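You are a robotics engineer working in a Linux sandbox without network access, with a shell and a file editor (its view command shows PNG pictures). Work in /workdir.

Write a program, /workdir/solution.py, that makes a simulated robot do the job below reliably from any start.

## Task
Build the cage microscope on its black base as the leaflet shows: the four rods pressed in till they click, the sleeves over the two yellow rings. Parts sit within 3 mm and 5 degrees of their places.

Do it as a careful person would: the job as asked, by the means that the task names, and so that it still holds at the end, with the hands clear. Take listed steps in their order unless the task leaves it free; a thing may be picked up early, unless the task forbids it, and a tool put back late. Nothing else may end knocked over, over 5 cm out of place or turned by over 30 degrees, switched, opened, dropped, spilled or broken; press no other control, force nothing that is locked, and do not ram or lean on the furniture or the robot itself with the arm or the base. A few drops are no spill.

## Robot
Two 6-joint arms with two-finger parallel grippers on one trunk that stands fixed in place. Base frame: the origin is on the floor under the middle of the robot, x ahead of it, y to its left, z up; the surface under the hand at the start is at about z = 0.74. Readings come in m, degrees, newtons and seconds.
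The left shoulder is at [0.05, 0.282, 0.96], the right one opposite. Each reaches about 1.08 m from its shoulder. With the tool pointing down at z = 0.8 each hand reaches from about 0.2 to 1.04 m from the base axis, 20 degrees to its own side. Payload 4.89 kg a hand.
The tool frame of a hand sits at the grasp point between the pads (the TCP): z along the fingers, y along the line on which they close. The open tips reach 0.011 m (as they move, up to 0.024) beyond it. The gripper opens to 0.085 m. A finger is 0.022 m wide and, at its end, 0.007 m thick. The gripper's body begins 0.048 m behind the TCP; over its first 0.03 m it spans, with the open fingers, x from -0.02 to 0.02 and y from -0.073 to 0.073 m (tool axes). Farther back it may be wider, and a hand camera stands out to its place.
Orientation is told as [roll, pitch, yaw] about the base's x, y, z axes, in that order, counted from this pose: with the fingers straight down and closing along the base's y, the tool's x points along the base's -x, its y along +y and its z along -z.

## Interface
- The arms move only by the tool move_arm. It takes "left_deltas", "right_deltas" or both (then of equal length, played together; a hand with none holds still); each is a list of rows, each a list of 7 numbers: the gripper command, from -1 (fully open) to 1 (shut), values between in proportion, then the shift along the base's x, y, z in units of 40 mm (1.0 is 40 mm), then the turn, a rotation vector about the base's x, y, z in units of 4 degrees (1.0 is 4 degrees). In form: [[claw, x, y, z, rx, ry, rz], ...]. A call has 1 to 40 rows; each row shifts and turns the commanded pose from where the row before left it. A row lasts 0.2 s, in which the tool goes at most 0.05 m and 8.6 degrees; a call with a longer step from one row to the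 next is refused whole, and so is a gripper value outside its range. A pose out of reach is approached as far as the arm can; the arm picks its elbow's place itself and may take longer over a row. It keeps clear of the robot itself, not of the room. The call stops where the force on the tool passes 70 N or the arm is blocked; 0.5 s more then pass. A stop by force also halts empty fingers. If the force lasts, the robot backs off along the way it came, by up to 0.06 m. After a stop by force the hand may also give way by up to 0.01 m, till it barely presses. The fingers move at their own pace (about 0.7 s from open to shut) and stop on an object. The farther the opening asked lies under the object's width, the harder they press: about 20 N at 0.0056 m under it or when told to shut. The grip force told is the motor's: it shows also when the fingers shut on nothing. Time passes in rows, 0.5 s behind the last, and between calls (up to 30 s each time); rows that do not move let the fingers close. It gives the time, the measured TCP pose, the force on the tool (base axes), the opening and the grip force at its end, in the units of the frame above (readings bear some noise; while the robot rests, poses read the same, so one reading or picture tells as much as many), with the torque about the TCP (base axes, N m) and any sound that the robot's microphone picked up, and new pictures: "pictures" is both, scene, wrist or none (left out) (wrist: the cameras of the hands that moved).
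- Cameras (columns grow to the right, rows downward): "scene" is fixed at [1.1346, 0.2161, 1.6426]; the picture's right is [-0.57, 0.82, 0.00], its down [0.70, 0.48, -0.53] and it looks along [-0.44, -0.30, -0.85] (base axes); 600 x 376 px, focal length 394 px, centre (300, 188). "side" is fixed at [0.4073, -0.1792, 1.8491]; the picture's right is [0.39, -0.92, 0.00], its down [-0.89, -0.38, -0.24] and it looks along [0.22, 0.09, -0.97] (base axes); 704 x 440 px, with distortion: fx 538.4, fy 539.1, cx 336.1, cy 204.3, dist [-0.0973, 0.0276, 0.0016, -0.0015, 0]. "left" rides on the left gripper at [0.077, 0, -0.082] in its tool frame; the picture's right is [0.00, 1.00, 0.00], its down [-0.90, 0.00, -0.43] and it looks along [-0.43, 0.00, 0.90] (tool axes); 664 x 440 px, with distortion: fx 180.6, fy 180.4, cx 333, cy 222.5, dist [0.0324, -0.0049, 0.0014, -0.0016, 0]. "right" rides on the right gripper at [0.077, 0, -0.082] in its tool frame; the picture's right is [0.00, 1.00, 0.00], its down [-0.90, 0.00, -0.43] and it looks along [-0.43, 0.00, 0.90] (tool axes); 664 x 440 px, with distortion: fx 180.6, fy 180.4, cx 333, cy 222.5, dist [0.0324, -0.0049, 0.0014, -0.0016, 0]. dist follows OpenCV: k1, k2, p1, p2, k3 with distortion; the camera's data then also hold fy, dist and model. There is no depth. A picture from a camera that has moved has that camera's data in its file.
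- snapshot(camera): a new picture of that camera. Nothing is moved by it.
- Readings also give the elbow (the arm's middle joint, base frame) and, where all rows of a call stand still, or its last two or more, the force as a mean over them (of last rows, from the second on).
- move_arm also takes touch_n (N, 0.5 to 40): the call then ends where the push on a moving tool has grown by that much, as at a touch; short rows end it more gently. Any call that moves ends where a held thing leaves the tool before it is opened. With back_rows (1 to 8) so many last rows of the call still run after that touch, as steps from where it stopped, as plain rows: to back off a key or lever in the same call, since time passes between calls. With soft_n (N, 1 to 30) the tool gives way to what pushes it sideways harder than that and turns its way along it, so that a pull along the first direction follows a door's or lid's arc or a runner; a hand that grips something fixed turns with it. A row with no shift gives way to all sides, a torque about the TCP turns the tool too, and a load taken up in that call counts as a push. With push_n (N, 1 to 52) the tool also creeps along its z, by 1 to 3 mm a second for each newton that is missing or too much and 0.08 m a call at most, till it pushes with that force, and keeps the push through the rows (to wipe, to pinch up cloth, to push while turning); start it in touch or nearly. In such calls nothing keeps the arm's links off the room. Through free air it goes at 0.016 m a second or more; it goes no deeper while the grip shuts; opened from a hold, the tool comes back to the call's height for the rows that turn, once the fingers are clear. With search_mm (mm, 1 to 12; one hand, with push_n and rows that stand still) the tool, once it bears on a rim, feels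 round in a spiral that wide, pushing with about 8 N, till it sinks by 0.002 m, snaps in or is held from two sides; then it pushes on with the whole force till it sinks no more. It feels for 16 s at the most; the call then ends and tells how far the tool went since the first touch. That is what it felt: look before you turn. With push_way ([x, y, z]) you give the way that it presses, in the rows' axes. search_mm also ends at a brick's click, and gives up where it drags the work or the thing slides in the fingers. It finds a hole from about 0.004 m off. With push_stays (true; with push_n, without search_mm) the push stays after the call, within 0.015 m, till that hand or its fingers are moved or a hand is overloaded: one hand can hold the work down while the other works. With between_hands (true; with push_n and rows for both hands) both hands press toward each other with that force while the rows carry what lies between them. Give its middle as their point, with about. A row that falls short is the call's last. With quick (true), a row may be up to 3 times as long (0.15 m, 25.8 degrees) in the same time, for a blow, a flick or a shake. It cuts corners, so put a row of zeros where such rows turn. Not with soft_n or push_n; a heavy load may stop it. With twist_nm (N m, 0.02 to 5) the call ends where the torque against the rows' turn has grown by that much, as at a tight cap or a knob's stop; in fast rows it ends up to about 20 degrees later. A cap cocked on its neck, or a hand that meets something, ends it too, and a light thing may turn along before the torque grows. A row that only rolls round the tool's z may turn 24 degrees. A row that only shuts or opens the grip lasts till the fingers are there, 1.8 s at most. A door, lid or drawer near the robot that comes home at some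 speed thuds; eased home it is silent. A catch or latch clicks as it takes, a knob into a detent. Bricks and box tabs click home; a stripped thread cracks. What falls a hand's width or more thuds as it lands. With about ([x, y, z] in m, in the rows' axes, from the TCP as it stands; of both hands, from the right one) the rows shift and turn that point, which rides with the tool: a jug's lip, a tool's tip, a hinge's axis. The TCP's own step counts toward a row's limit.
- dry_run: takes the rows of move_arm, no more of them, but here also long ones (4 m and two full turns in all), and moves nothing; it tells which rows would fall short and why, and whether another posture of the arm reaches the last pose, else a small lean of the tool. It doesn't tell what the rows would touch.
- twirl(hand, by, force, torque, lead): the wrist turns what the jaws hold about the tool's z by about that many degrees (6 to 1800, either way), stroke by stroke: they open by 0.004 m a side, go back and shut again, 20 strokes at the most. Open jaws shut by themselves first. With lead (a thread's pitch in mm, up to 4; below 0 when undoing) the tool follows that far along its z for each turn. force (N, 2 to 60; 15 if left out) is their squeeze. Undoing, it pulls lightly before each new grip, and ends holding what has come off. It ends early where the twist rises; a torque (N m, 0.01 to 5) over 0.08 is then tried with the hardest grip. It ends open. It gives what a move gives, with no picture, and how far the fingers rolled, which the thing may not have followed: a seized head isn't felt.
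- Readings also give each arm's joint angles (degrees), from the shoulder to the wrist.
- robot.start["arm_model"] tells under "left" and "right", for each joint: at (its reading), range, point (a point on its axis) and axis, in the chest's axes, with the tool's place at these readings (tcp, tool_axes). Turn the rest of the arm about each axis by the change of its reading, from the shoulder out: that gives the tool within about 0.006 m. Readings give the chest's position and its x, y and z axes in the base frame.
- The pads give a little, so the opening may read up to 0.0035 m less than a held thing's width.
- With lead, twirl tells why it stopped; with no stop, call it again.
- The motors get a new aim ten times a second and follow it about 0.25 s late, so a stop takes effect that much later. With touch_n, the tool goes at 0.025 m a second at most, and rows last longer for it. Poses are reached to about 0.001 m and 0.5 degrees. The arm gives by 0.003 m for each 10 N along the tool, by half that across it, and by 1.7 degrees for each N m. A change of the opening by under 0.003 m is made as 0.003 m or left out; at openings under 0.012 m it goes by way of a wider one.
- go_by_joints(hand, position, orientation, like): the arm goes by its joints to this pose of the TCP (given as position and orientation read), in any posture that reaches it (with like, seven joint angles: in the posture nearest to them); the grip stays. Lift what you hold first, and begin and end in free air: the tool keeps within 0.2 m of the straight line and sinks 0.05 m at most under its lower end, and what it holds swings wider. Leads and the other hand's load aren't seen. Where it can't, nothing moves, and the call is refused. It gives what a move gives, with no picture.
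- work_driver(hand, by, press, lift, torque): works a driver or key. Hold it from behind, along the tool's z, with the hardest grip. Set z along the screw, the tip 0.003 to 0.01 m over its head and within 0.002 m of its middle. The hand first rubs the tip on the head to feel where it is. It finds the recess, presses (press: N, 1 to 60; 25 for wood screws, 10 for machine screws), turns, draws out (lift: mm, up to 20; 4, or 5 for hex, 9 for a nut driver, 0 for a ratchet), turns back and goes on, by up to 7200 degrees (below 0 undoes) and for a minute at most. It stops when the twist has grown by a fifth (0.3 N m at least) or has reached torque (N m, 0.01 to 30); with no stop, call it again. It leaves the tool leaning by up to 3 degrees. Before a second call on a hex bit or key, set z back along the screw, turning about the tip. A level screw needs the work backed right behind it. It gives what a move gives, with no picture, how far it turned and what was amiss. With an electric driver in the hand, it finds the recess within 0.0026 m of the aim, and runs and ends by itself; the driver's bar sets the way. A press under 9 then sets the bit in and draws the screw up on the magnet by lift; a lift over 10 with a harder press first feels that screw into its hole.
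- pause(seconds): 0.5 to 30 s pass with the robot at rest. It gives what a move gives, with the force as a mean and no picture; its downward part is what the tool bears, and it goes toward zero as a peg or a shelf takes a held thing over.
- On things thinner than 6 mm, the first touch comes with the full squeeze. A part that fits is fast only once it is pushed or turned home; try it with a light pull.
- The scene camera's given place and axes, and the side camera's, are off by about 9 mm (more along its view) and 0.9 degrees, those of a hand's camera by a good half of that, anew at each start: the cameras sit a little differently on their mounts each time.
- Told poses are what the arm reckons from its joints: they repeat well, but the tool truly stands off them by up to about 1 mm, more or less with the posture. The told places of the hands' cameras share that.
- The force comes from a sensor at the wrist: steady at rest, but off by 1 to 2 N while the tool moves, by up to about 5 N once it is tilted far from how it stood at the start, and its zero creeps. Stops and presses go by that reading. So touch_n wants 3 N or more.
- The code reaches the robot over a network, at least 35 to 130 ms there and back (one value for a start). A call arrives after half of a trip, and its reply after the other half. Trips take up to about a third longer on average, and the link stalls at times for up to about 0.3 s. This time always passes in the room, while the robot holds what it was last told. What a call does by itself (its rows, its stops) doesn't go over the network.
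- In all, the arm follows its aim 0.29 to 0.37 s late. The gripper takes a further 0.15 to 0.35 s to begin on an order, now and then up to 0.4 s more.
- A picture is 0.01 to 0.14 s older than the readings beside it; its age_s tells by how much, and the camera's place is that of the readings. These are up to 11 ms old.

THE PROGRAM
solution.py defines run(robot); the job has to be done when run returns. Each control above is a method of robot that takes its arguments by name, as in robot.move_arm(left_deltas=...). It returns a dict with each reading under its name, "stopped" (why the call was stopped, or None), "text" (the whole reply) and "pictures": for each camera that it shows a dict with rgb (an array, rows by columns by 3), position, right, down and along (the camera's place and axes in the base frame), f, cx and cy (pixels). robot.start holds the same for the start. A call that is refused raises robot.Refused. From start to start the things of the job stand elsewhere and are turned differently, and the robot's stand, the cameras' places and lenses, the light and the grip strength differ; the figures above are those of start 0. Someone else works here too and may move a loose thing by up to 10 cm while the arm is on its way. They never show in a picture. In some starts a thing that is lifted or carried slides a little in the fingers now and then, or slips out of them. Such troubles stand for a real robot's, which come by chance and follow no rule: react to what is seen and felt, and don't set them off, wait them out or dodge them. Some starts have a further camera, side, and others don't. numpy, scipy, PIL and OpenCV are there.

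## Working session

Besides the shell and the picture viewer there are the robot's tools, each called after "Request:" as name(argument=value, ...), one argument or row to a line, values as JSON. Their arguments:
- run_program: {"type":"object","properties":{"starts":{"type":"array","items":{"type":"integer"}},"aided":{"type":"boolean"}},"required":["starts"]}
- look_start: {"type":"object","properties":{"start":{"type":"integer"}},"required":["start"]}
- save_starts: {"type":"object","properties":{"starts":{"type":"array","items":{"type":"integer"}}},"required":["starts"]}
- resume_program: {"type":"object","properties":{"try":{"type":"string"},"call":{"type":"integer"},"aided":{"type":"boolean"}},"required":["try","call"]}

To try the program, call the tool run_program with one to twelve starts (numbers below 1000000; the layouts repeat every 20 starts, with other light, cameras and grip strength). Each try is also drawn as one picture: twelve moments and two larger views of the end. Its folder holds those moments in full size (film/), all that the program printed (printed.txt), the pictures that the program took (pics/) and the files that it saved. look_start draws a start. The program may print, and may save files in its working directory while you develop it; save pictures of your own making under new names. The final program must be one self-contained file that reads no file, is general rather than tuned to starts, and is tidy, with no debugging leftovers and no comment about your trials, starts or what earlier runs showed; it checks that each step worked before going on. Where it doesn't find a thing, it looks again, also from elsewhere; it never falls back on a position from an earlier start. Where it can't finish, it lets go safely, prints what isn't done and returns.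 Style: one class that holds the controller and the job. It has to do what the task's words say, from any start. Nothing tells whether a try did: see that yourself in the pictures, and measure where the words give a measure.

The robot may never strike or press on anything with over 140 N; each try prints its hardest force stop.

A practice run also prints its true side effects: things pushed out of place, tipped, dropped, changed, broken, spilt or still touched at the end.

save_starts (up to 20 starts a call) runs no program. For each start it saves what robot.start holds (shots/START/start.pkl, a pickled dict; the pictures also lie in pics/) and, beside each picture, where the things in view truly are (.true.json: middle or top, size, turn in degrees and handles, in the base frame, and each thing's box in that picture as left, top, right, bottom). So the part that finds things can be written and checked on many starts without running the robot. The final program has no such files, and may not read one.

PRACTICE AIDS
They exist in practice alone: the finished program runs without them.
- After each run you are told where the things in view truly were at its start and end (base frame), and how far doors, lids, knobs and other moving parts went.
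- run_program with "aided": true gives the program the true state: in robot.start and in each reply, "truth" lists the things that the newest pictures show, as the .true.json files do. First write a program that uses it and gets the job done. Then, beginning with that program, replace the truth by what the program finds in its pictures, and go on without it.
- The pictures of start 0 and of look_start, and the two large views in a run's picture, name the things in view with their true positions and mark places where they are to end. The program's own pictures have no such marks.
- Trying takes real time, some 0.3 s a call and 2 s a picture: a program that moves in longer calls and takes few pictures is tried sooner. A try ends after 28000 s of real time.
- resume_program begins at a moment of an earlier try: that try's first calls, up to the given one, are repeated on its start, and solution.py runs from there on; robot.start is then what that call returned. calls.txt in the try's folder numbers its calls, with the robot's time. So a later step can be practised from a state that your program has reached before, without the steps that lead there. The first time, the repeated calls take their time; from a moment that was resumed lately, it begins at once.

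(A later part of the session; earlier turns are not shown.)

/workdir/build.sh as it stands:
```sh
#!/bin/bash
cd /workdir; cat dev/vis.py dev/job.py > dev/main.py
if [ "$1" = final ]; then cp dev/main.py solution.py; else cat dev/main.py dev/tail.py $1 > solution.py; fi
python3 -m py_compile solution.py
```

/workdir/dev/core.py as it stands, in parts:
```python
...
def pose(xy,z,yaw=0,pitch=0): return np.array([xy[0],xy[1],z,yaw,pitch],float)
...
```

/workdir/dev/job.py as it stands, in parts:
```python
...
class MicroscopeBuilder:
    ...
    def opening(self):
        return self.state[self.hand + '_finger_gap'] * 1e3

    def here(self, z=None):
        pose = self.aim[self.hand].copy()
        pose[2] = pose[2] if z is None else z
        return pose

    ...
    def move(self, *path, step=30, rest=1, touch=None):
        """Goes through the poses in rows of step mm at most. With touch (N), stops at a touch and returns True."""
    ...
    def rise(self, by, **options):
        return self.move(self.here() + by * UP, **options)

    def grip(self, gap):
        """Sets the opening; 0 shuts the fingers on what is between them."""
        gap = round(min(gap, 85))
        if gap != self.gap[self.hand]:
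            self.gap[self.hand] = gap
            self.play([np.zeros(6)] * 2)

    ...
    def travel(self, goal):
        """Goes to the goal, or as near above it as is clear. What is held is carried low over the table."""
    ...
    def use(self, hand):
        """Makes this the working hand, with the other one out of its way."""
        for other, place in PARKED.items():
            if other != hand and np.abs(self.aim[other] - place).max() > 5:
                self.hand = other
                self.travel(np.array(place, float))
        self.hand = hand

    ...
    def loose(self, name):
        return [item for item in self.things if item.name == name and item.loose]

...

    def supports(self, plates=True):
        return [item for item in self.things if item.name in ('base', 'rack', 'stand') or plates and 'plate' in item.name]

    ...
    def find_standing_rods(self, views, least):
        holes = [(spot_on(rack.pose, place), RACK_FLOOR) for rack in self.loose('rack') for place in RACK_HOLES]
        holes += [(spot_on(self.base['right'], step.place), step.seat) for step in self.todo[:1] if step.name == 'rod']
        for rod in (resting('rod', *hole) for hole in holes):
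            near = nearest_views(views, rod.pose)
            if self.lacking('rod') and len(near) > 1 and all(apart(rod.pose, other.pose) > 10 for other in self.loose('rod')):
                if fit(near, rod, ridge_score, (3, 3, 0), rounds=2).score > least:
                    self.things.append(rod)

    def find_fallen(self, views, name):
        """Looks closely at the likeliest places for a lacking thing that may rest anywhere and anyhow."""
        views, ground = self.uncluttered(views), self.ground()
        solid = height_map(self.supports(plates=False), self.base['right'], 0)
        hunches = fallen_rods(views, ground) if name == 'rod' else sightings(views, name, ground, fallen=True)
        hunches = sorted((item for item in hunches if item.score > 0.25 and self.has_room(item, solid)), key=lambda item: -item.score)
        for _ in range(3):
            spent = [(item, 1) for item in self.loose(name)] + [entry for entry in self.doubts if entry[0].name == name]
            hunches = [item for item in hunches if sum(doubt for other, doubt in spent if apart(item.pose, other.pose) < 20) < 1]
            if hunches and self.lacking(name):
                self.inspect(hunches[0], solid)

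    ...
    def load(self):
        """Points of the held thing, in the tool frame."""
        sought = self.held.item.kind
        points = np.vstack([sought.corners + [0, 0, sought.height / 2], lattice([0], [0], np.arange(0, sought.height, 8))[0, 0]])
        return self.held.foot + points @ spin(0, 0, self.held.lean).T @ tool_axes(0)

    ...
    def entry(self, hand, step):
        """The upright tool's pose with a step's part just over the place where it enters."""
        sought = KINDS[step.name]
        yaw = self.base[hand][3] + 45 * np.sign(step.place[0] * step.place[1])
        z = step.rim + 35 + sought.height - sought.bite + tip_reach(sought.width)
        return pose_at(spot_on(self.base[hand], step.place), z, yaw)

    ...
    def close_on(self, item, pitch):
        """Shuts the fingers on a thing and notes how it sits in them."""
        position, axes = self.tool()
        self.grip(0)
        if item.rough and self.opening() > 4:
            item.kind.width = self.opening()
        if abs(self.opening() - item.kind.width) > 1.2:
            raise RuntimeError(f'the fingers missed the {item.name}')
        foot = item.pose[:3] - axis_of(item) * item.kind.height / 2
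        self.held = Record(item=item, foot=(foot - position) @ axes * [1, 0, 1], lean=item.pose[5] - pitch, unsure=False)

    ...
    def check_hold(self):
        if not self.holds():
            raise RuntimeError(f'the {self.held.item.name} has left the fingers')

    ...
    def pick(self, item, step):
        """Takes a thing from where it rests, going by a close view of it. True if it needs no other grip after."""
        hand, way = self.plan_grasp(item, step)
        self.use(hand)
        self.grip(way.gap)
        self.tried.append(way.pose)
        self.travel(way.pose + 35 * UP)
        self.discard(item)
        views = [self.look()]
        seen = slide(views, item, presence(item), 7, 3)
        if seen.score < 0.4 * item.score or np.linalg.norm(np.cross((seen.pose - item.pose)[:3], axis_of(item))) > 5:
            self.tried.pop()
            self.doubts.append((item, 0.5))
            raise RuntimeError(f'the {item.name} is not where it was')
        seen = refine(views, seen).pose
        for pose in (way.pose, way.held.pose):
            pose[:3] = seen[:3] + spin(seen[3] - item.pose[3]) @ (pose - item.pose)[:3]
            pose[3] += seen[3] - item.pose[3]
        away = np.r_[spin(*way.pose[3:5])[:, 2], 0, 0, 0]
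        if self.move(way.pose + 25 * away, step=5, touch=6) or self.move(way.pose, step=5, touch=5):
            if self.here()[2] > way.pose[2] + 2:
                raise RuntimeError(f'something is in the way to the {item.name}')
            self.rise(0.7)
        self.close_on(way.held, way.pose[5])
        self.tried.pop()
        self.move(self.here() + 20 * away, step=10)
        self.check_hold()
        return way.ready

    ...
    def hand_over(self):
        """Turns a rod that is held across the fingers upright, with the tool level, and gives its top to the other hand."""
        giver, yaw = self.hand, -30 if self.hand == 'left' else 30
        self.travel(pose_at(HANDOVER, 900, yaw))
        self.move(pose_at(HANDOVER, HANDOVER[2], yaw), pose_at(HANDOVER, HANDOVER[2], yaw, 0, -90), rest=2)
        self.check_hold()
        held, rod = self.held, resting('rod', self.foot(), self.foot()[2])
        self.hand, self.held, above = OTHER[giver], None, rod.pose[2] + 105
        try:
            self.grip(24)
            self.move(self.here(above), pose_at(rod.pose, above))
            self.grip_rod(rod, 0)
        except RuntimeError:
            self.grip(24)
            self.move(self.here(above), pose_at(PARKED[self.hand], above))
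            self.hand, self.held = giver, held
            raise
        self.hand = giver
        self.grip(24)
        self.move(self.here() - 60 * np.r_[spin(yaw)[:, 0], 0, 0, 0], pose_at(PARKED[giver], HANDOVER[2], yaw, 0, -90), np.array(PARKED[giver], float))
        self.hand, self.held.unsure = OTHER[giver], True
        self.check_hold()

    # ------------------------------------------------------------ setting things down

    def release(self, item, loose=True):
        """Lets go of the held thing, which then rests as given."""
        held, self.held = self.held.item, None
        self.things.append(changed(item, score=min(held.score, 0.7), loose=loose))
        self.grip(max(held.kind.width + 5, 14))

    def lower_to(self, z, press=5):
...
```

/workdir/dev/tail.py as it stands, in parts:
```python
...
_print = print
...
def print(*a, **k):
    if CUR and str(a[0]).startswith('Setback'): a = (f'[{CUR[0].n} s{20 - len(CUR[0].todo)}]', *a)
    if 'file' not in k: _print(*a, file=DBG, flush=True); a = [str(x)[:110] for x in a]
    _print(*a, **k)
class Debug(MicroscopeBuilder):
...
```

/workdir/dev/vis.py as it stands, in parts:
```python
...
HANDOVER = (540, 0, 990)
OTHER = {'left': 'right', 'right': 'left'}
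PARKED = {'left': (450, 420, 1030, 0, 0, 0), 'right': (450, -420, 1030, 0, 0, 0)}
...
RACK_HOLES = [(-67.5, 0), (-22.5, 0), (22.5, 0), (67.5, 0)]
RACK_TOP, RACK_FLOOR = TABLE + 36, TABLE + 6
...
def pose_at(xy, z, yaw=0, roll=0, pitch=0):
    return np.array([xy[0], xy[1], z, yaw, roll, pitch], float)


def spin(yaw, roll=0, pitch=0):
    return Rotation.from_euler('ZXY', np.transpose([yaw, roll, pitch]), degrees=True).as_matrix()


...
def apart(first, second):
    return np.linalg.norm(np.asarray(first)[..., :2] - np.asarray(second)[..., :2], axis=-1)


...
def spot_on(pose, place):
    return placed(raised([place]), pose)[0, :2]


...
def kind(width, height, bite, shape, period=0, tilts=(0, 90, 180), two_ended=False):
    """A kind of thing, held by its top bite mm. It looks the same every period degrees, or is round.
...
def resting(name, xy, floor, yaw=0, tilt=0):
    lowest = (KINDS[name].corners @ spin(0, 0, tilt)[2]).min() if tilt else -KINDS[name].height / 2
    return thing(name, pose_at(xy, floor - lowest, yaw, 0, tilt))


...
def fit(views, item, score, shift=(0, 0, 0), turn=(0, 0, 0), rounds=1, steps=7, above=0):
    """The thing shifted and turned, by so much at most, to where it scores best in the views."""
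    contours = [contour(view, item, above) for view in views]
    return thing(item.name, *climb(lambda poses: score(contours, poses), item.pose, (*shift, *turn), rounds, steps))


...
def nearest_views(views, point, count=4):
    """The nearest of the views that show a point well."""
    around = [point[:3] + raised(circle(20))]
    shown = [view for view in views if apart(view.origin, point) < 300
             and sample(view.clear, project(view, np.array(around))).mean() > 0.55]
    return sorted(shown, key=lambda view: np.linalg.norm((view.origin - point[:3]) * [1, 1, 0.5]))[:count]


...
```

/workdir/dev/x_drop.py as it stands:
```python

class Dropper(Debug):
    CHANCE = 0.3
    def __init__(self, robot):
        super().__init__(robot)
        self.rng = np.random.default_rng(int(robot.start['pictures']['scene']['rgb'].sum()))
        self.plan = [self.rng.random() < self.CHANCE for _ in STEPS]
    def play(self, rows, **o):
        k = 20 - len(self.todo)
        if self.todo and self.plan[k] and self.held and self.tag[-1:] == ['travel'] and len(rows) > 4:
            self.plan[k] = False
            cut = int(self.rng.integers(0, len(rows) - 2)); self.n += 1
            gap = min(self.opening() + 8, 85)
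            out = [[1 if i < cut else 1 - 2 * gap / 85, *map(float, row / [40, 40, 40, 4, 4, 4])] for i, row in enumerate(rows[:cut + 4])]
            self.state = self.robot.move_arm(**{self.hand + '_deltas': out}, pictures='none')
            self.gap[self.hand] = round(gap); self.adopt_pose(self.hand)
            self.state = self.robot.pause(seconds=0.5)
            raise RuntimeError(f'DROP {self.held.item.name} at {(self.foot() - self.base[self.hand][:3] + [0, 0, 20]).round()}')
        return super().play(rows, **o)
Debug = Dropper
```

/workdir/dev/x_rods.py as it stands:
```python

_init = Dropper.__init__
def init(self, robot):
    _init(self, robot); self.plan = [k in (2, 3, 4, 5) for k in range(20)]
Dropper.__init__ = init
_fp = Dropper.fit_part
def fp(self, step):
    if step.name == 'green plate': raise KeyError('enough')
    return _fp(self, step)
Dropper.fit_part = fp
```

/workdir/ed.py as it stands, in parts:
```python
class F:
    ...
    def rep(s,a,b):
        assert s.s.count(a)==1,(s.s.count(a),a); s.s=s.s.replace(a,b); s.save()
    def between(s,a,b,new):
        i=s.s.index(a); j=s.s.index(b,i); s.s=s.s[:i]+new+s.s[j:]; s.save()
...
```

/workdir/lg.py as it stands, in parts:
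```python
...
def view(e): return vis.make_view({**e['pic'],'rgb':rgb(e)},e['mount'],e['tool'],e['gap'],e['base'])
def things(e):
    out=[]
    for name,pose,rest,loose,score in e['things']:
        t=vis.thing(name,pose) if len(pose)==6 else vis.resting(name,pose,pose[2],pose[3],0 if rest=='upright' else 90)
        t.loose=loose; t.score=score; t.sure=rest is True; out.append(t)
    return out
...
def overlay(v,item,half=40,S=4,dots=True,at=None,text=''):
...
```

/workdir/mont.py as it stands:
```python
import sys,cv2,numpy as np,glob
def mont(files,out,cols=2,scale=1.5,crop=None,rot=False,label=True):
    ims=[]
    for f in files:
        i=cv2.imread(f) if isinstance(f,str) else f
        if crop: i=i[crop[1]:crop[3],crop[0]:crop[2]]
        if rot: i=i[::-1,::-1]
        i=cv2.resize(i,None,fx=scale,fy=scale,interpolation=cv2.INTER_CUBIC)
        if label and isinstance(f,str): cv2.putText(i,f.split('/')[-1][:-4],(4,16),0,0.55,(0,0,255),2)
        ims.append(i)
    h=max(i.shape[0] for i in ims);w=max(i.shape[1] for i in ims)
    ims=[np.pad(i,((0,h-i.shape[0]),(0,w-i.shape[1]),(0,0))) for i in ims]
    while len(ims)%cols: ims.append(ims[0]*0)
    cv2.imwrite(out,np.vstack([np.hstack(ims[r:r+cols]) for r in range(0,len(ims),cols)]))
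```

```bash
cd /workdir && python3 - <<'E'
import pickle,numpy as np
np.set_printoptions(precision=3,suppress=True,linewidth=200)
import glob
p=sorted(glob.glob('shots/*/start.pkl'))[0]
S=pickle.load(open(p,'rb'))
print(p,S.keys())
for h in ('left','right'):
    m=S['arm_model'][h]
    for k,v in m.items(): print(h,k,np.array(v))
E
```

```text
shots/0/start.pkl dict_keys(['stopped', 'text', 'time_s', 'left_position', 'left_orientation', 'left_ft_force', 'left_wrist_torque', 'left_finger_gap', 'left_grip_force', 'left_joint angles', 'left_elbow', 'right_position', 'right_orientation', 'right_ft_force', 'right_wrist_torque', 'right_finger_gap', 'right_grip_force', 'right_joint angles', 'right_elbow', 'chest position', 'chest axes', 'pictures', 'arm_model'])
left at [  4.04  10.53   0.    92.75 103.26  89.98   3.99]
left range [[-170.  170.]
 [ -95.  112.]
 [   0.    0.]
 [   2.  164.]
 [ -66.  273.]
 [-170.  170.]
 [-175.  175.]]
left point [[0.06  0.42  0.   ]
 [0.05  0.282 0.   ]
 [0.05  0.282 0.   ]
 [0.137 0.407 0.418]
 [0.518 0.381 0.328]
 [0.509 0.254 0.328]
 [0.608 0.247 0.228]]
left axis [[ 0.     0.    -1.   ]
 [ 0.07   0.998  0.   ]
 [ 0.     0.     0.   ]
 [ 0.07   0.998  0.   ]
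 [-0.07  -0.998  0.   ]
 [ 0.998 -0.07  -0.   ]
 [ 0.     0.     1.   ]]
left slides [False False False False False False False]
left tcp [0.608 0.247 0.086]
left tool_axes [[-1.     0.001  0.   ]
 [ 0.001  1.    -0.   ]
 [-0.    -0.    -1.   ]]
right at [  3.67   8.45   0.    94.13 102.54  90.01   3.64]
right range [[-170.  170.]
 [ -95.  112.]
 [   0.    0.]
 [   2.  164.]
 [ -66.  273.]
 [-170.  170.]
 [-175.  175.]]
right point [[ 0.06  -0.42   0.   ]
 [ 0.051 -0.282  0.   ]
 [ 0.051 -0.282  0.   ]
 [ 0.122 -0.409  0.42 ]
 [ 0.504 -0.385  0.335]
 [ 0.495 -0.258  0.335]
 [ 0.595 -0.251  0.235]]
right axis [[ 0.     0.     1.   ]
 [-0.064  0.998  0.   ]
 [ 0.     0.     0.   ]
 [-0.064  0.998  0.   ]
 [ 0.064 -0.998  0.   ]
 [-0.998 -0.064  0.001]
 [-0.001 -0.    -1.   ]]
right slides [False False False False False False False]
right tcp [ 0.595 -0.252  0.093]
right tool_axes [[-1.    -0.001  0.001]
 [-0.001  1.    -0.   ]
 [-0.001 -0.    -1.   ]]
```

```bash
cd /workdir && cp dev/job.py dev/job_v2b.py && cp dev/vis.py dev/vis_v2b.py && cat > dev/x_move.py <<'E'

def run(robot):
    x = Debug(robot)
    x.use(None)
    for giver, side in (('left', 1), ('right', -1)):
        for name in ('old', 'direct', 'aside'):
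            x.use(giver); yaw = -30 * side
            x.grip(24)
            try:
                x.travel(pose_at(HANDOVER, 900, yaw))
                x.move(pose_at(HANDOVER, HANDOVER[2], yaw), pose_at(HANDOVER, HANDOVER[2], yaw, 0, -90), rest=2)
                x.hand = OTHER[giver]; x.grip(24)
                x.move(x.here(1130), pose_at(HANDOVER, 1130)); x.move(pose_at(HANDOVER, 1051))
                x.hand = giver
                back = x.here() - 50 * np.r_[spin(yaw)[:, 0], 0, 0, 0]
                x.move(back)
                print(giver, name, 'back', x.state[giver + '_joint angles'])
                if name == 'old': x.move(pose_at(PARKED[giver], HANDOVER[2], yaw, 0, -90))
                if name == 'aside': x.move(pose_at((560, 250 * side), 1000, yaw, 0, -60)); print(x.state[giver + '_joint angles'])
                x.move(np.array(PARKED[giver], float))
                print(giver, name, 'ok')
            except RuntimeError as e:
                _print(giver, name, x.here(), x.state['text'][:420])
            try: x.use(None)
            except RuntimeError as e: _print('parking', x.state['text'][:300])
E
./build.sh dev/x_move.py
```

```text
(no output)
```

Request:
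run_program(
  starts=[101],
  aided=true,
)

```text
start 101: the program ran to its end; ended at 171 s after 50 calls; force stops 0; side effects: none; picture: runs/027_start101/film.png
truly, at the start (base frame, m): lamp puck middle [0.575, -0.411, 0.753], turned 133.0 degrees; opal diffuser middle [0.5, -0.347, 0.745], turned 0.0 degrees; short cage sleeve middle [0.622, -0.01, 0.752], turned 104.0 degrees; short cage sleeve middle [0.543, 0.078, 0.752], turned -165.0 degrees; green cage plate middle [0.519, -0.073, 0.745], turned -176.0 degrees; short cage sleeve middle [0.57, -0.238, 0.752], turned 150.0 degrees; short cage sleeve middle [0.572, 0.22, 0.752], turned 129.0 degrees; red cage plate middle [0.685, 0.218, 0.745], turned -86.0 degrees; long cage sleeve middle [0.614, -0.087, 0.757], turned 116.0 degrees; long cage sleeve middle [0.603, 0.072, 0.757], turned -122.0 degrees; blue cage plate middle [0.684, 0.048, 0.745], turned 32.0 degrees; specimen cell middle [0.531, -0.285, 0.747], turned 135.0 degrees; cage objective middle [0.676, -0.053, 0.756], turned -145.0 degrees; draw tube middle [0.57, -0.153, 0.767], turned -30.0 degrees; cage eyepiece middle [0.492, -0.139, 0.76], turned -85.0 degrees; eyepiece cover middle [0.66, -0.542, 0.746], turned -30.0 degrees
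truly, at the end (base frame, m): lamp puck middle [0.575, -0.411, 0.753], turned 133.0 degrees; opal diffuser middle [0.5, -0.347, 0.745], turned 0.0 degrees; short cage sleeve middle [0.622, -0.01, 0.752], turned 104.0 degrees; short cage sleeve middle [0.543, 0.078, 0.752], turned -165.0 degrees; green cage plate middle [0.519, -0.073, 0.745], turned -176.0 degrees; short cage sleeve middle [0.57, -0.238, 0.752], turned 150.0 degrees; short cage sleeve middle [0.572, 0.22, 0.752], turned 129.0 degrees; red cage plate middle [0.685, 0.218, 0.745], turned -86.0 degrees; long cage sleeve middle [0.614, -0.087, 0.757], turned 116.0 degrees; long cage sleeve middle [0.603, 0.072, 0.757], turned -122.0 degrees; blue cage plate middle [0.684, 0.048, 0.745], turned 32.0 degrees; specimen cell middle [0.531, -0.285, 0.747], turned 135.0 degrees; cage objective middle [0.676, -0.053, 0.756], turned -145.0 degrees; draw tube middle [0.57, -0.153, 0.767], turned -30.0 degrees; cage eyepiece middle [0.492, -0.139, 0.76], turned -85.0 degrees; eyepiece cover middle [0.66, -0.542, 0.746], turned -30.0 degrees
left old back [28.4, 41.2, 0.0, 131.4, 262.4, 88.6, 0.2]
left old [487.1 111.2 991.5 -29.8  -0.2 -89.8] time_s: 29.8
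left_position: [0.4871, 0.1112, 0.9915]
left_orientation: [-44.1, -89.7, 14.3]
left_ft_force: [0.8, -3.0, 0.3]
left_wrist_torque: [0.06, 0.05, 0.39]
left_finger_gap: 0.0243
left_grip_force: 0.1
left_joint angles: [13.1, 40.4, 0.0, 142.7, 272.9, 73.3, 0.1]
left_elbow: [0.327, 0.3509, 1.284]
left hand out of reach, approached as far as the arm can: row 4 (row 4: joint 4 at its end (1 is at the shoulder); s
left direct back [28.1, 41.1, 0.0, 131.6, 262.5, 87.9, 0.1]
left direct ok
left aside back [28.1, 41.1, 0.0, 131.6, 262.5, 87.8, 0.1]
[-12.8, 5.5, 0.0, 144.9, 202.2, 53.8, -25.1]
left aside ok
right old back [28.4, 41.0, 0.0, 131.5, 262.3, 88.5, -0.1]
right old [ 487.4 -110.7  991.3   29.9   -0.1  -89.7] time_s: 109.6
left_position: [0.5405, -0.0003, 1.0514]
left_orientation: [-0.1, 0.0, 0.0]
left_ft_force: [0.4, 0.1, -0.2]
left_wrist_torque: [-0.02, 0.07, -0.01]
left_finger_gap: 0.0243
left_grip_force: 0.0
left_joint angles: [29.0, 18.9, 0.0, 81.2, 100.1, 89.9, 29.0]
left_elbow: [0.177, 0.3471, 1.362]
right_position: [0.4874, -0.1107, 0.9913]
right_orientation: [-13.7, -89.7, 43.6]
right_ft_force: [-5.2, -2.6, -1.9]
right direct back [28.4, 41.4, 0.0, 131.3, 262.8, 88.6, -0.1]
right direct ok
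right aside back [28.3, 41.2, 0.0, 131.5, 262.6, 88.2, 0.0]
[-12.8, 5.6, 0.0, 145.0, 202.5, 53.9, -24.8]
right aside ok
```

```bash
cd /workdir && export OMP_NUM_THREADS=1 OPENBLAS_NUM_THREADS=1 && cat > q7.py <<'E'
from lg import *
from vis import *
L=load('026_start106')
es=[e for e in L if 302<e['n']<=324]
vs=[view(e) for e in es]
T=things(es[-1]); rack=[t for t in T if t.name=='rack'][0]
print([(t.name,t.pose[:3]) for t in T if t.name in('rod','rack')])
ims=[]
for p in RACK_HOLES:
    rod=resting('rod',spot_on(rack.pose,p),RACK_FLOOR)
    near=nearest_views(vs,rod.pose)
    f=fit(near,rod,ridge_score,(3,3,0),rounds=2)
    print(rod.pose,len(near),round(f.score,2),[round(fit([v],f,ridge_score).score,2) for v in near])
    if p==RACK_HOLES[0]: ims=[overlay(v,f,70,3) for v in near]
mont(ims,'v/a.png',2,1)
E
python3 q7.py
```

```text
[('rack', array([750.5, 130. , 757.9])), ('rod', array([818.7, 129.4, 813. ])), ('rod', array([ 784.1, -189.8,  813. ])), ('rod', array([683., 130., 813.]))]
[683. 130. 813.   0.   0.   0.] 4 0.18 [np.float64(0.2), np.float64(0.15), np.float64(0.12), np.float64(0.22)]
[728. 130. 813.   0.   0.   0.] 4 0.21 [np.float64(0.24), np.float64(0.11), np.float64(0.25), np.float64(0.25)]
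[773. 130. 813.   0.   0.   0.] 4 0.19 [np.float64(0.24), np.float64(0.18), np.float64(0.18), np.float64(0.16)]
[818. 130. 813.   0.   0.   0.] 4 0.63 [np.float64(0.59), np.float64(0.53), np.float64(0.78), np.float64(0.62)]
```

View /workdir/v/a.png

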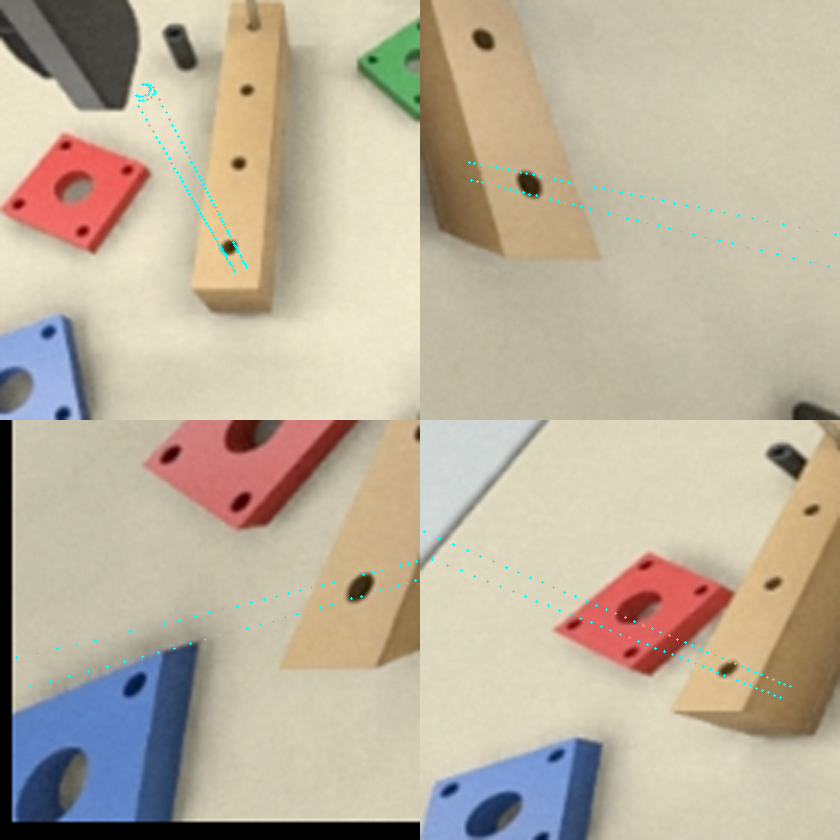

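```bash
cd /workdir && python3 - <<'E'
from ed import F
f=F('dev/job.py')
f.rep('''    def supports(self, plates=True):''','''    def ruled_out(self, item):
        """Whether such a thing is known at this place already, or has too often failed to be there."""
        spent = [(other, 1) for other in self.loose(item.name)] + self.doubts
        return sum(doubt for other, doubt in spent
                   if other.name == item.name and np.linalg.norm((item.pose - other.pose)[:3]) < 20) >= 1

    def supports(self, plates=True):''')
f.rep('''len(near) > 1 and all(apart(rod.pose, other.pose) > 10 for other in self.loose('rod')):''','''len(near) > 1 and not self.ruled_out(rod):''')
f.rep('''            spent = [(item, 1) for item in self.loose(name)] + [entry for entry in self.doubts if entry[0].name == name]
            hunches = [item for item in hunches if sum(doubt for other, doubt in spent if apart(item.pose, other.pose) < 20) < 1]
''','''            hunches = [item for item in hunches if not self.ruled_out(item)]
''')
f.rep('''        if abs(self.opening() - item.kind.width) > 1.2:
''','''        if abs(self.opening() - item.kind.width) > 1.2:
            self.doubts.append((item, 0.5))
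''')
f.rep('''            self.rise(0.7)
        self.close_on(way.held''','''            self.rise(0.7)
        if item.name == 'rod':  # so thin a thing is only caught with the tips right down on its support
            self.rise(-4, step=1, touch=3)
        self.close_on(way.held''')
f.between('''        self.hand = giver
        self.grip(24)
''','''    # ------------------------------------------------------------ setting things down''','''        self.hand, self.held.unsure = giver, True
        try:
            self.grip(24)
            self.move(self.here() - 50 * np.r_[spin(yaw)[:, 0], 0, 0, 0], np.array(PARKED[giver], float))
        finally:
            self.hand = OTHER[giver]
        self.check_hold()

''')
E
cat ed.py; grep -n "def hand_over" -A32 dev/job.py
```

```text
class F:
    def __init__(s,p): s.p=p; s.s=open(p).read()
    def rep(s,a,b):
        assert s.s.count(a)==1,(s.s.count(a),a); s.s=s.s.replace(a,b); s.save()
    def between(s,a,b,new):
        i=s.s.index(a); j=s.s.index(b,i); s.s=s.s[:i]+new+s.s[j:]; s.save()
    def save(s): open(s.p,'w').write(s.s)
525:    def hand_over(self):
526-        """Turns a rod that is held across the fingers upright, with the tool level, and gives its top to the other hand."""
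527-        giver, yaw = self.hand, -30 if self.hand == 'left' else 30
528-        self.travel(pose_at(HANDOVER, 900, yaw))
529-        self.move(pose_at(HANDOVER, HANDOVER[2], yaw), pose_at(HANDOVER, HANDOVER[2], yaw, 0, -90), rest=2)
530-        self.check_hold()
531-        held, rod = self.held, resting('rod', self.foot(), self.foot()[2])
532-        self.hand, self.held, above = OTHER[giver], None, rod.pose[2] + 105
533-        try:
534-            self.grip(24)
535-            self.move(self.here(above), pose_at(rod.pose, above))
536-            self.grip_rod(rod, 0)
537-        except RuntimeError:
538-            self.grip(24)
539-            self.move(self.here(above), pose_at(PARKED[self.hand], above))
540-            self.hand, self.held = giver, held
541-            raise
542-        self.hand, self.held.unsure = giver, True
543-        try:
544-            self.grip(24)
545-            self.move(self.here() - 50 * np.r_[spin(yaw)[:, 0], 0, 0, 0], np.array(PARKED[giver], float))
546-        finally:
547-            self.hand = OTHER[giver]
548-        self.check_hold()
549-
550-    # ------------------------------------------------------------ setting things down
551-
552-    def release(self, item, loose=True):
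553-        """Lets go of the held thing, which then rests as given."""
554-        held, self.held = self.held.item, None
555-        self.things.append(changed(item, score=min(held.score, 0.7), loose=loose))
556-        self.grip(max(held.kind.width + 5, 14))
557-
```

```bash
cd /workdir && ./build.sh "dev/x_drop.py dev/x_rods.py"
```

```text
(no output)
```

Request:
run_program(
  starts=[101,106],
  aided=true,
)

```text
start 101: the program ran to its end; ended at 836 s after 393 calls; force stops 0; side effects: none; picture: runs/028_start101/film.png
truly, at the start (base frame, m): lamp puck middle [0.575, -0.411, 0.753], turned 133.0 degrees; opal diffuser middle [0.5, -0.347, 0.745], turned 0.0 degrees; short cage sleeve middle [0.622, -0.01, 0.752], turned 104.0 degrees; short cage sleeve middle [0.543, 0.078, 0.752], turned -165.0 degrees; green cage plate middle [0.519, -0.073, 0.745], turned -176.0 degrees; short cage sleeve middle [0.57, -0.238, 0.752], turned 150.0 degrees; short cage sleeve middle [0.572, 0.22, 0.752], turned 129.0 degrees; red cage plate middle [0.685, 0.218, 0.745], turned -86.0 degrees; long cage sleeve middle [0.614, -0.087, 0.757], turned 116.0 degrees; long cage sleeve middle [0.603, 0.072, 0.757], turned -122.0 degrees; blue cage plate middle [0.684, 0.048, 0.745], turned 32.0 degrees; specimen cell middle [0.531, -0.285, 0.747], turned 135.0 degrees; cage objective middle [0.676, -0.053, 0.756], turned -145.0 degrees; draw tube middle [0.57, -0.153, 0.767], turned -30.0 degrees; cage eyepiece middle [0.492, -0.139, 0.76], turned -85.0 degrees; eyepiece cover middle [0.66, -0.542, 0.746], turned -30.0 degrees
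truly, at the end (base frame, m): lamp puck middle [0.665, -0.171, 0.758], turned 133.0 degrees; opal diffuser middle [0.665, -0.17, 0.77], turned 2.0 degrees; short cage sleeve middle [0.645, -0.15, 0.772], turned 56.0 degrees; short cage sleeve middle [0.543, 0.078, 0.752], turned -165.0 degrees; green cage plate middle [0.519, -0.073, 0.745], turned -176.0 degrees; short cage sleeve middle [0.685, -0.191, 0.772], turned 105.0 degrees; short cage sleeve middle [0.572, 0.22, 0.752], turned 129.0 degrees; red cage plate middle [0.685, 0.218, 0.745], turned -86.0 degrees; long cage sleeve middle [0.614, -0.087, 0.757], turned 116.0 degrees; long cage sleeve middle [0.603, 0.072, 0.757], turned -122.0 degrees; blue cage plate middle [0.683, 0.048, 0.745], turned 31.0 degrees; specimen cell middle [0.531, -0.285, 0.747], turned 135.0 degrees; cage objective middle [0.677, -0.056, 0.756], turned -141.0 degrees; draw tube middle [0.57, -0.153, 0.767], turned -30.0 degrees; cage eyepiece middle [0.492, -0.139, 0.76], turned -85.0 degrees; eyepiece cover middle [0.66, -0.542, 0.746], turned -30.0 degrees
[92 s2] Setback: DROP rod at [ 8. 32. 78.].
[162 s3] Setback: DROP rod at [  4. 133.  78.].
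[241 s4] Setback: DROP rod at [  3. 259.  81.].
[285 s5] Setback: DROP rod at [-17.  72.  65.].
Traceback (most recent call last):
  File "solution.py", line 1547, in run
    try: x.run()
         ~~~~~^^
  File "solution.py", line 1475, in run
    self.build()
    ~~~~~~~~~~^^
  File "solution.py", line 1449, in build
    (self.fit_rod if step.name == 'rod' else self.fit_part)(step)
    ~~~~~~~~~~~~~~~~~~~~~~~~~~~~~~~~~~~~~~~~~~~~~~~~~~~~~~~^^^^^^
  File "solution.py", line 1578, in fp
    if step.name == 'green plate': raise KeyError('enough')
                                   ^^^^^^^^^^^^^^^^^^^^^^^^
KeyError: 'enough'
cpu 40

start 106: the program ran to its end; ended at 2507 s after 1050 calls; force stops 0; side effects: cm rod2 on the floor; picture: runs/028_start106/film.png
truly, at the start (base frame, m): lamp puck middle [0.856, -0.083, 0.753], turned 87.0 degrees; opal diffuser middle [0.746, -0.526, 0.745], turned -91.0 degrees; short cage sleeve middle [0.638, -0.192, 0.752], turned -124.0 degrees; short cage sleeve middle [0.783, -0.275, 0.752], turned 161.0 degrees; green cage plate middle [0.816, 0.035, 0.745], turned -49.0 degrees; short cage sleeve middle [0.825, 0.179, 0.752], turned 27.0 degrees; short cage sleeve middle [0.611, 0.039, 0.752], turned -147.0 degrees; red cage plate middle [0.73, 0.223, 0.745], turned 156.0 degrees; long cage sleeve middle [0.89, 0.039, 0.757], turned -138.0 degrees; long cage sleeve middle [0.676, -0.145, 0.757], turned -37.0 degrees; blue cage plate middle [0.625, 0.228, 0.745], turned -157.0 degrees; specimen cell middle [0.653, -0.363, 0.747], turned -83.0 degrees; cage objective middle [0.854, -0.512, 0.756], turned 66.0 degrees; draw tube middle [0.86, -0.348, 0.767], turned 90.0 degrees; cage eyepiece middle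 [0.678, -0.304, 0.76], turned -46.0 degrees; eyepiece cover middle [0.628, -0.467, 0.746], turned -166.0 degrees
truly, at the end (base frame, m): lamp puck middle [0.765, -0.17, 0.758], turned 87.0 degrees; opal diffuser middle [0.765, -0.169, 0.768], turned -92.0 degrees; short cage sleeve middle [0.638, -0.192, 0.752], turned -124.0 degrees; short cage sleeve middle [0.783, -0.275, 0.752], turned 161.0 degrees; green cage plate middle [0.816, 0.035, 0.745], turned -49.0 degrees; short cage sleeve middle [0.825, 0.179, 0.752], turned 27.0 degrees; short cage sleeve middle [0.611, 0.039, 0.752], turned -147.0 degrees; red cage plate middle [0.73, 0.223, 0.745], turned 156.0 degrees; long cage sleeve middle [0.89, 0.039, 0.757], turned -138.0 degrees; long cage sleeve middle [0.676, -0.145, 0.757], turned -37.0 degrees; blue cage plate middle [0.625, 0.228, 0.745], turned -157.0 degrees; specimen cell middle [0.653, -0.363, 0.747], turned -83.0 degrees; cage objective middle [0.854, -0.512, 0.756], turned 66.0 degrees; draw tube middle [0.86, -0.348, 0.767], turned 90.0 degrees; cage eyepiece middle [0.678, -0.304, 0.76], turned -46.0 degrees; eyepiece cover middle [0.628, -0.467, 0.746], turned -166.0 degrees
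[92 s2] Setback: DROP rod at [-47. 197.  78.].
[159 s3] Setback: DROP rod at [20. 71. 65.].
[238 s4] Setback: DROP rod at [-96. 300.  80.].
[389 s5] Setback: no rod is to be seen.
[490 s5] Setback: no rod is to be seen.
[554 s5] Setback: the rod is not where it was.
[660 s5] Setback: no rod is to be seen.
[761 s5] Setback: no rod is to be seen.
[856 s5] Setback: no rod is to be seen.
[957 s5] Setback: no rod is to be seen.
[1046 s5] Setback: no rod is to be seen.
Stopped: the rod could not be fitted. Not done: rod, short sleeve, short sleeve, green plate, cell, short sleeve, short sleeve, red plate, objective, long sle
cpu 170
```

```bash
cd /workdir; cat runs/028_start101/dbg.txt | cut -c1-200; cat runs/028_start106/dbg.txt | cut -c1-200
```

```text
[25 t48 r] cal [-3.4  1.6 -0.8 -0.2  0.1  0.1] [ 665.2 -169.8  760.    -0.1]
[48 t95 l] cal [ 6.5  1.7 -1.7 -0.1 -0.4 -0.6] [ 665.1 -170.9  760.    -0. ]
[48 t95 l] stock {}
[56 t128 r] picked  lamp [ 575.6 -411.1  753.     0.     0.     0. ] [0. 0. 0.] [-0.4  0.  41.4] 23.9
[60 t136 r]   in after 0 [ 0.2 -0.3] [-0.4  0.  41.4]
[61 t140 r]   down True 2.1 [-0.4 -0.2  0.1]
[71 t156 r] picked  diffuser [ 500.  -347.   745.5    0.     0.     0. ] [0. 0. 0.] [ 0.4 -0.  25.8] 30.4
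[77 t169 r]   in after 2 [-0.5  0. ] [ 0.4 -0.  25.8]
[78 t171 r]   down True 2.7 [-0.2  0.3  0.6]
[91 t197 l] drew rod [583.9 129.3 813.    0.    0.    0.7] [ 0.5  0.  92.8]
[92 s2] Setback: DROP rod at [ 8. 32. 78.].
[109 t238 r] inspect rod [ 696.2 -132.5  763.3  -56.5   -4.3   88.8] s0.89 e0 -> rod [ 696.4 -131.1  763.   -56.1    0.    90. ] s0.86 e43
[109 t238 r] stock {}
[109 t238 r] did recover [ 696.2 -132.5  823.3   80.     0.     0. ] rod [ 696.4 -131.1  763.   -56.1    0.    90. ] s0.86 e43
[118 t259 l] picked  rod [ 698.7 -135.8  763.   -56.4    0.    90. ] [-56.4   0.    0. ] [32.7  0.  21.8] 5.7
[127 t285 r] did hand_over [ 559.1  -10.7 1050.5    0.     0.     0. ] diffuser [ 665.2 -169.8  768.    -0.1    0.     0. ] s1.00 e0
[133 t300 r] sighted [ 1.5 -0.  99.2] 0.7
[139 t313 r]   in after 2 [ 0.1 -0.2] [ 1.5 -0.  99.2]
[140 t316 r]   down True 2.2 [ 0.2 -0.1  0.4]
[148 t329 r]   down False 1.7 [-0.5  0.   3.2]
[149 t331 r] heard: snap
[161 t358 l] drew rod [628.7 129.1 813.    0.    0.    0.7] [ 0.5  0.  93.4]
[162 s3] Setback: DROP rod at [  4. 133.  78.].
[177 t389 l] inspect rod [700.3 -31.6 747.2  97.   -1.7  84.7] s0.57 e0 -> rod [700.8 -30.4 743.   95.8   0.   90. ] s0.54 e27
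[177 t389 l] stock {}
[177 t389 l] did recover [700.3 -31.6 817.   80.    0.    0. ] rod [700.8 -30.4 743.   95.8   0.   90. ] s0.54 e27
[185 t403 l] picked  rod [700.2 -38.3 743.   96.3   0.  -90. ] [96.3  0.  20. ] [-52.3  -0.    6.8] 6.1
[190 t417 l] did set_down [515.4  10.2 831.    0.    0.   20. ] rod [495.2  10.2 743.    0.    0.  -90. ] s0.54 e0
[198 t430 l] picked  rod [504.    9.4 743.   -0.5   0.   90. ] [-0.5  0.   0. ] [32.5  0.  22. ] 6.1
[207 t455 r] did hand_over [ 558.6  -11.1 1050.9    0.     0.     0. ] rod [ 685.2 -189.8  813.     0.     0.     0. ] s0.70 e0
[213 t469 r] sighted [-0.3 -0.  92.3] -0.3
[217 t477 r]   in after 0 [-0.2  0.4] [-0.3 -0.  92.3]
[218 t481 r]   down True 2.6 [-1.   0.1  1. ]
[226 t495 r]   down False 1.8 [-1.7 -0.1  2.1]
[228 t498 r] heard: snap
[240 t524 l] drew rod [673.6 129.3 813.    0.    0.    0.8] [ 0.1  0.  93.5]
[241 s4] Setback: DROP rod at [  3. 259.  81.].
[250 t538 l] stock {}
[250 t538 l] did recover [776.1  88.4 903.    0.    0.    0. ] rod [672.9 129.3 813.    0.    0.    0. ] s1.00 e0
[259 t557 l] drew rod [674.7 129.3 813.    0.    0.    1.8] [-0.1  0.  93.4]
[268 t578 l]   in after 2 [ 0.3 -0.1] [-0.1  0.  93.4]
[269 t581 l]   down False 2.2 [-1.4  0.6  4.7]
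[272 t586 l] heard: snap
[284 t608 l] drew rod [719.2 129.3 813.    0.    0.    1.2] [-0.2  0.  93.5]
[285 s5] Setback: DROP rod at [-17.  72.  65.].
[300 t639 l] inspect rod [ 667.3 -105.5  762.2   96.9   -2.5  108.4] s0.82 e0 -> rod [ 667.6 -105.4  760.4   97.     0.4  106.9] s0.84 e39
[300 t639 l] stock {}
[300 t639 l] did recover [ 667.3 -105.5  822.2   80.     0.     0. ] rod [ 667.6 -105.4  760.4   97.     0.4  106.9] s0.84 e39
[308 t658 l] picked  rod [ 667.5 -110.3  760.4  -83.3    0.    73.1] [-83.3   0.  -20. ] [50.9  0.  12.2] 5.7
[313 t674 l] did set_down [755.2 -46.6 829.7  90.    0.   -3.1] rod [755.2 -29.8 743.   90.    0.   90. ] s0.70 e0
[321 t686 l] picked  rod [754.5 -32.7 743.   90.3   0.   90. ] [90.3  0.   0. ] [32.1 -0.  22.1] 6.1
[330 t714 r] did hand_over [ 559.2  -11.5 1051.4    0.     0.     0. ] rod [ 645.1 -190.9  813.     0.     0.     0. ] s0.70 e0
[336 t728 r] sighted [ 0.9 -0.  95.1] 0.8
[340 t737 r]   in after 0 [-0.3 -0.1] [ 0.9 -0.  95.1]
[341 t740 r]   down True 2.4 [-0.7  0.1  0.8]
[349 t754 r]   down False 1.8 [-1.4  0.   2.6]
[351 t758 r] heard: snap
[361 t774 r] picked  short sleeve [ 570.7 -237.4  752.5    0.     0.     0. ] [0. 0. 0.] [ 0.2 -0.  34.5] 14.1
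[365 t783 r]   in after 0 [-0.2 -0.1] [ 0.2 -0.  34.5]
[367 t791 r]   down False 0.3 [-0.9  0.1 -0.4]
[378 t812 l] picked  short sleeve [621.9 -10.8 752.5   0.    0.    0. ] [0. 0. 0.] [ 0.3  0.  34.9] 13.7
[384 t825 l]   in after 2 [-0.2  0.2] [ 0.3  0.  34.9]
[386 t833 l]   down False -0.6 [-0.5 -0.5  1. ]
cpu 40
[25 t50 r] cal [-3.9 -1.8 11.1  0.3 -0.  -0.4] [ 764.  -169.8  760.    -0. ]
[48 t100 l] cal [ 0.  -1.  14.  -0.1  0.3  0.3] [ 765.5 -170.1  760.     0.1]
[48 t100 l] stock {}
[56 t137 r] picked  lamp [855.7 -83.  753.    0.    0.    0. ] [0. 0. 0.] [ 1.1  0.  41. ] 24.0
[60 t145 r]   in after 0 [-0.3 -0.4] [ 1.1  0.  41. ]
[61 t148 r]   down False 2.1 [0.4 0.  1.9]
[71 t166 r] picked  diffuser [ 745.1 -525.1  745.5    0.     0.     0. ] [0. 0. 0.] [ 0.4 -0.  25.7] 30.4
[78 t184 r]   in after 3 [-0.5 -0. ] [ 0.4 -0.  25.7]
[79 t185 r]   down False 2.4 [-0.4 -0.1  4.6]
[91 t208 r] drew rod [682.6 130.  813.    0.    0.    0.9] [-0.4  0.  92.8]
[92 s2] Setback: DROP rod at [-47. 197.  78.].
[107 t238 r] inspect rod [744.   10.1 744.8 -59.    1.1  89.4] s0.56 e0 -> rod [744.9  10.  743.  -58.7   0.   90. ] s0.63 e31
[107 t238 r] stock {}
[107 t238 r] did recover [744.   10.1 817.   80.    0.    0. ] rod [744.9  10.  743.  -58.7   0.   90. ] s0.63 e31
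[116 t262 l] picked  rod [744.7  11.6 743.  121.7   0.   90. ] [121.7   0.    0. ] [31.8 -0.  20.5] 5.9
[125 t293 r] did hand_over [ 557.5  -10.  1052.     0.     0.     0. ] diffuser [ 764.  -169.8  768.    -0.     0.     0. ] s1.00 e0
[131 t309 r] sighted [ 0.3  0.  96.3] -0.0
[135 t318 r]   in after 0 [0.1 0.3] [ 0.3  0.  96.3]
[136 t321 r]   down False 2.1 [-0.2 -1.1  4.2]
[144 t337 r]   down False 1.8 [-0.1 -0.1  4.2]
[146 t340 r] heard: snap
[158 t365 r] drew rod [727.8 130.  813.    0.    0.    0.9] [ 0.2 -0.  93.3]
[159 s3] Setback: DROP rod at [20. 71. 65.].
[174 t398 r] inspect rod [794.3 -80.6 757.1 -72.7  -1.7  79. ] s0.81 e0 -> rod [794.3 -79.4 756.5 -72.9  -1.4  78.4] s0.74 e34
[174 t398 r] stock {}
[174 t398 r] did recover [794.3 -80.6 817.1  80.    0.    0. ] rod [794.3 -79.4 756.5 -72.9  -1.4  78.4] s0.74 e34
[183 t422 l] picked  rod [795.7 -81.3 756.5 -72.4   0.   78.4] [-72.4   0.    0. ] [30.6  0.  20.5] 5.9
[188 t439 l] did set_down [740.5 -48.3 829.3 120.    0.   11.6] rod [724.  -19.8 743.  120.    0.   90. ] s0.70 e0
[196 t458 l] picked  rod [725.3 -23.3 743.  -59.7   0.   90. ] [-59.7   0.    0. ] [32.2 -0.  20.3] 5.9
[205 t486 r] did hand_over [ 557.5   -9.8 1051.3    0.     0.     0. ] rod [ 784.  -189.8  813.     0.     0.     0. ] s0.70 e0
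[211 t501 r] sighted [-0.6 -0.  96.8] -0.4
[215 t510 r]   in after 0 [0.4 0.4] [-0.6 -0.  96.8]
[216 t513 r]   down True 2.2 [ 0.2 -0.3  0.8]
[224 t528 r]   down False 1.9 [-0.8 -1.   3.5]
[225 t530 r] heard: snap
[237 t559 l] drew rod [774.1 130.  813.    0.    0.    1.1] [ 0.2 -0.  93.2]
[238 s4] Setback: DROP rod at [-96. 300.  80.].
[247 t574 l] stock {'rod': 1}
[265 t611 r] stock {'rod': 1}
[294 t687 l] inspect rod [709.  200.6 780.4 100.9   5.2 131.3] s0.26 e0 -> decoy
[294 t687 l] stock {'rod': 1}
[294 t687 l] did recover [709.  200.6 840.4  80.    0.    0. ] rod [ 784.  -149.8  813.     0.     0.     0. ] s0.70 e0
[303 t705 l] drew rod [819.2 130.  813.    0.    0.    1.4] [-0.1  0.  93.1]
[310 t721 l]   in after 0 [-0.7  0.3] [-0.1  0.  93.2]
[312 t726 l]   down True 1.9 [0.4 0.8 1.7]
[314 t730 l] did return_rod [682.6 130.1 920.    0.    0.    0. ] rod [683. 130. 813.   0.   0.   0.] s0.70 e0
[314 t730 l] did set_down [682.6 130.1 920.    0.    0.    0. ] rod [683. 130. 813.   0.   0.   0.] s0.70 e0
[324 t756 r] drew rod [681.9 129.8 813.    0.    0.    0.2] [ 0.2 -0.  93.3]
[333 t778 r]   in after 2 [0.1 0.2] [ 0.2  0.  93. ]
[334 t781 r]   down True 2.4 [-0.3 -0.2  0. ]
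[338 t788 r] heard: snap
[367 t856 r] inspect rod [658.4 131.4 769.9 108.6  -0.2 124.2] s0.29 e0 -> decoy
[367 t856 r] stock {'rod': 1}
[389 t909 r] stock {'rod': 1}
[389 s5] Setback: no rod is to be seen.
[398 t926 r] stock {'rod': 1}
[422 t987 r] inspect rod [673.1 125.1 805.5  -9.2   0.   23.1] s0.26 e0 -> decoy
[422 t987 r] stock {'rod': 1}
[444 t1040 r] stock {'rod': 1}
[444 t1040 r] did recover [ 891.  -199.8  930.     0.     0.     0. ] rod [ 744.  -189.8  813.     0.     0.     0. ] s0.70 e0
[468 t1103 r] inspect rod [659.7 130.2 774.2 108.3   1.4 125.6] s0.31 e0 -> decoy
[468 t1103 r] stock {'rod': 1}
[490 t1156 r] stock {'rod': 1}
[490 s5] Setback: no rod is to be seen.
[499 t1173 r] stock {'rod': 1}
[524 t1238 l] inspect rod [656.9 172.1 772.7  93.8   4.1  97.5] s0.26 e0 -> decoy
[524 t1238 l] stock {'rod': 1}
[551 t1297 r] inspect rod [ 885.3 -421.4  806.7  -81.4   -1.5  112.4] s0.47 e0 -> rod [ 878.5 -427.9  804.6  -77.6    4.5  118.7] s0.26 e12
[551 t1297 r] stock {}
[551 t1297 r] did recover [ 885.3 -421.4  866.7   80.     0.     0. ] rod [ 878.5 -427.9  804.6  -77.6    4.5  118.7] s0.26 e12
[554 s5] Setback: the rod is not where it was.
[562 t1320 r] stock {'rod': 1}
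[587 t1385 l] inspect rod [675.9 147.5 812.9 -65.6  -3.   46.4] s0.34 e0 -> decoy
[593 t1400 l] inspect rod [673.8 119.2 806.9 -11.3   2.   23.5] s0.27 e0 -> decoy
[593 t1400 l] stock {'rod': 1}
[614 t1444 r] stock {'rod': 1}
[614 t1444 r] did recover [ 891.  -199.8  930.     0.     0.     0. ] rod [ 744.  -189.8  813.     0.     0.     0. ] s0.70 e0
[638 t1506 r] inspect rod [657.5 132.8 770.7 107.5   3.1 125.4] s0.31 e0 -> decoy
[638 t1506 r] stock {'rod': 1}
[660 t1559 r] stock {'rod': 1}
[660 s5] Setback: no rod is to be seen.
[669 t1577 r] stock {'rod': 1}
[687 t1621 r] stock {'rod': 1}
[709 t1676 r] stock {'rod': 1}
[709 t1676 r] did recover [ 891.  -199.8  930.     0.     0.     0. ] rod [ 744.  -189.8  813.     0.     0.     0. ] s0.70 e0
[733 t1738 r] inspect rod [658.4 132.9 771.  107.8   2.1 126. ] s0.31 e0 -> decoy
[733 t1738 r] stock {'rod': 1}
[761 t1807 r] inspect rod [ 891.7 -388.   787.8  -91.5    4.9   88.9] s0.37 e0 -> decoy
[761 t1807 r] stock {'rod': 1}
[761 s5] Setback: no rod is to be seen.
[770 t1823 r] stock {'rod': 1}
[788 t1867 r] stock {'rod': 1}
[810 t1921 r] stock {'rod': 1}
[810 t1921 r] did recover [ 891.  -199.8  930.     0.     0.     0. ] rod [ 744.  -189.8  813.     0.     0.     0. ] s0.70 e0
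[834 t1984 r] inspect rod [657.1 135.1 768.7 108.1   1.7 125.7] s0.31 e0 -> decoy
[834 t1984 r] stock {'rod': 1}
[856 t2037 r] stock {'rod': 1}
[856 s5] Setback: no rod is to be seen.
[865 t2054 r] stock {'rod': 1}
[883 t2098 r] stock {'rod': 1}
[911 t2169 r] inspect rod [ 889.  -183.2  796.8 -102.9   -0.8   58.2] s0.32 e0 -> decoy
[911 t2169 r] stock {'rod': 1}
[911 t2169 r] did recover [ 889.  -183.2  856.8   80.     0.     0. ] rod [ 744.  -189.8  813.     0.     0.     0. ] s0.70 e0
[935 t2229 r] inspect rod [672.4 122.2 805.5 -18.5   3.5  26.4] s0.28 e0 -> decoy
[935 t2229 r] stock {'rod': 1}
[957 t2282 r] stock {'rod': 1}
[957 s5] Setback: no rod is to be seen.
[966 t2300 r] stock {'rod': 1}
[984 t2344 r] stock {'rod': 1}
[1006 t2398 r] stock {'rod': 1}
[1006 t2398 r] did recover [ 891.  -199.8  930.     0.     0.     0. ] rod [ 744.  -189.8  813.     0.     0.     0. ] s0.70 e0
[1024 t2444 r] stock {'rod': 1}
[1046 t2498 r] stock {'rod': 1}
[1046 s5] Setback: no rod is to be seen.
Stopped: the rod could not be fitted. Not done: rod, short sleeve, short sleeve, green plate, cell, short sleeve, short sleeve, red plate, objective, long sleeve, long sleeve, blue plate, draw tube, e
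cpu 170
```

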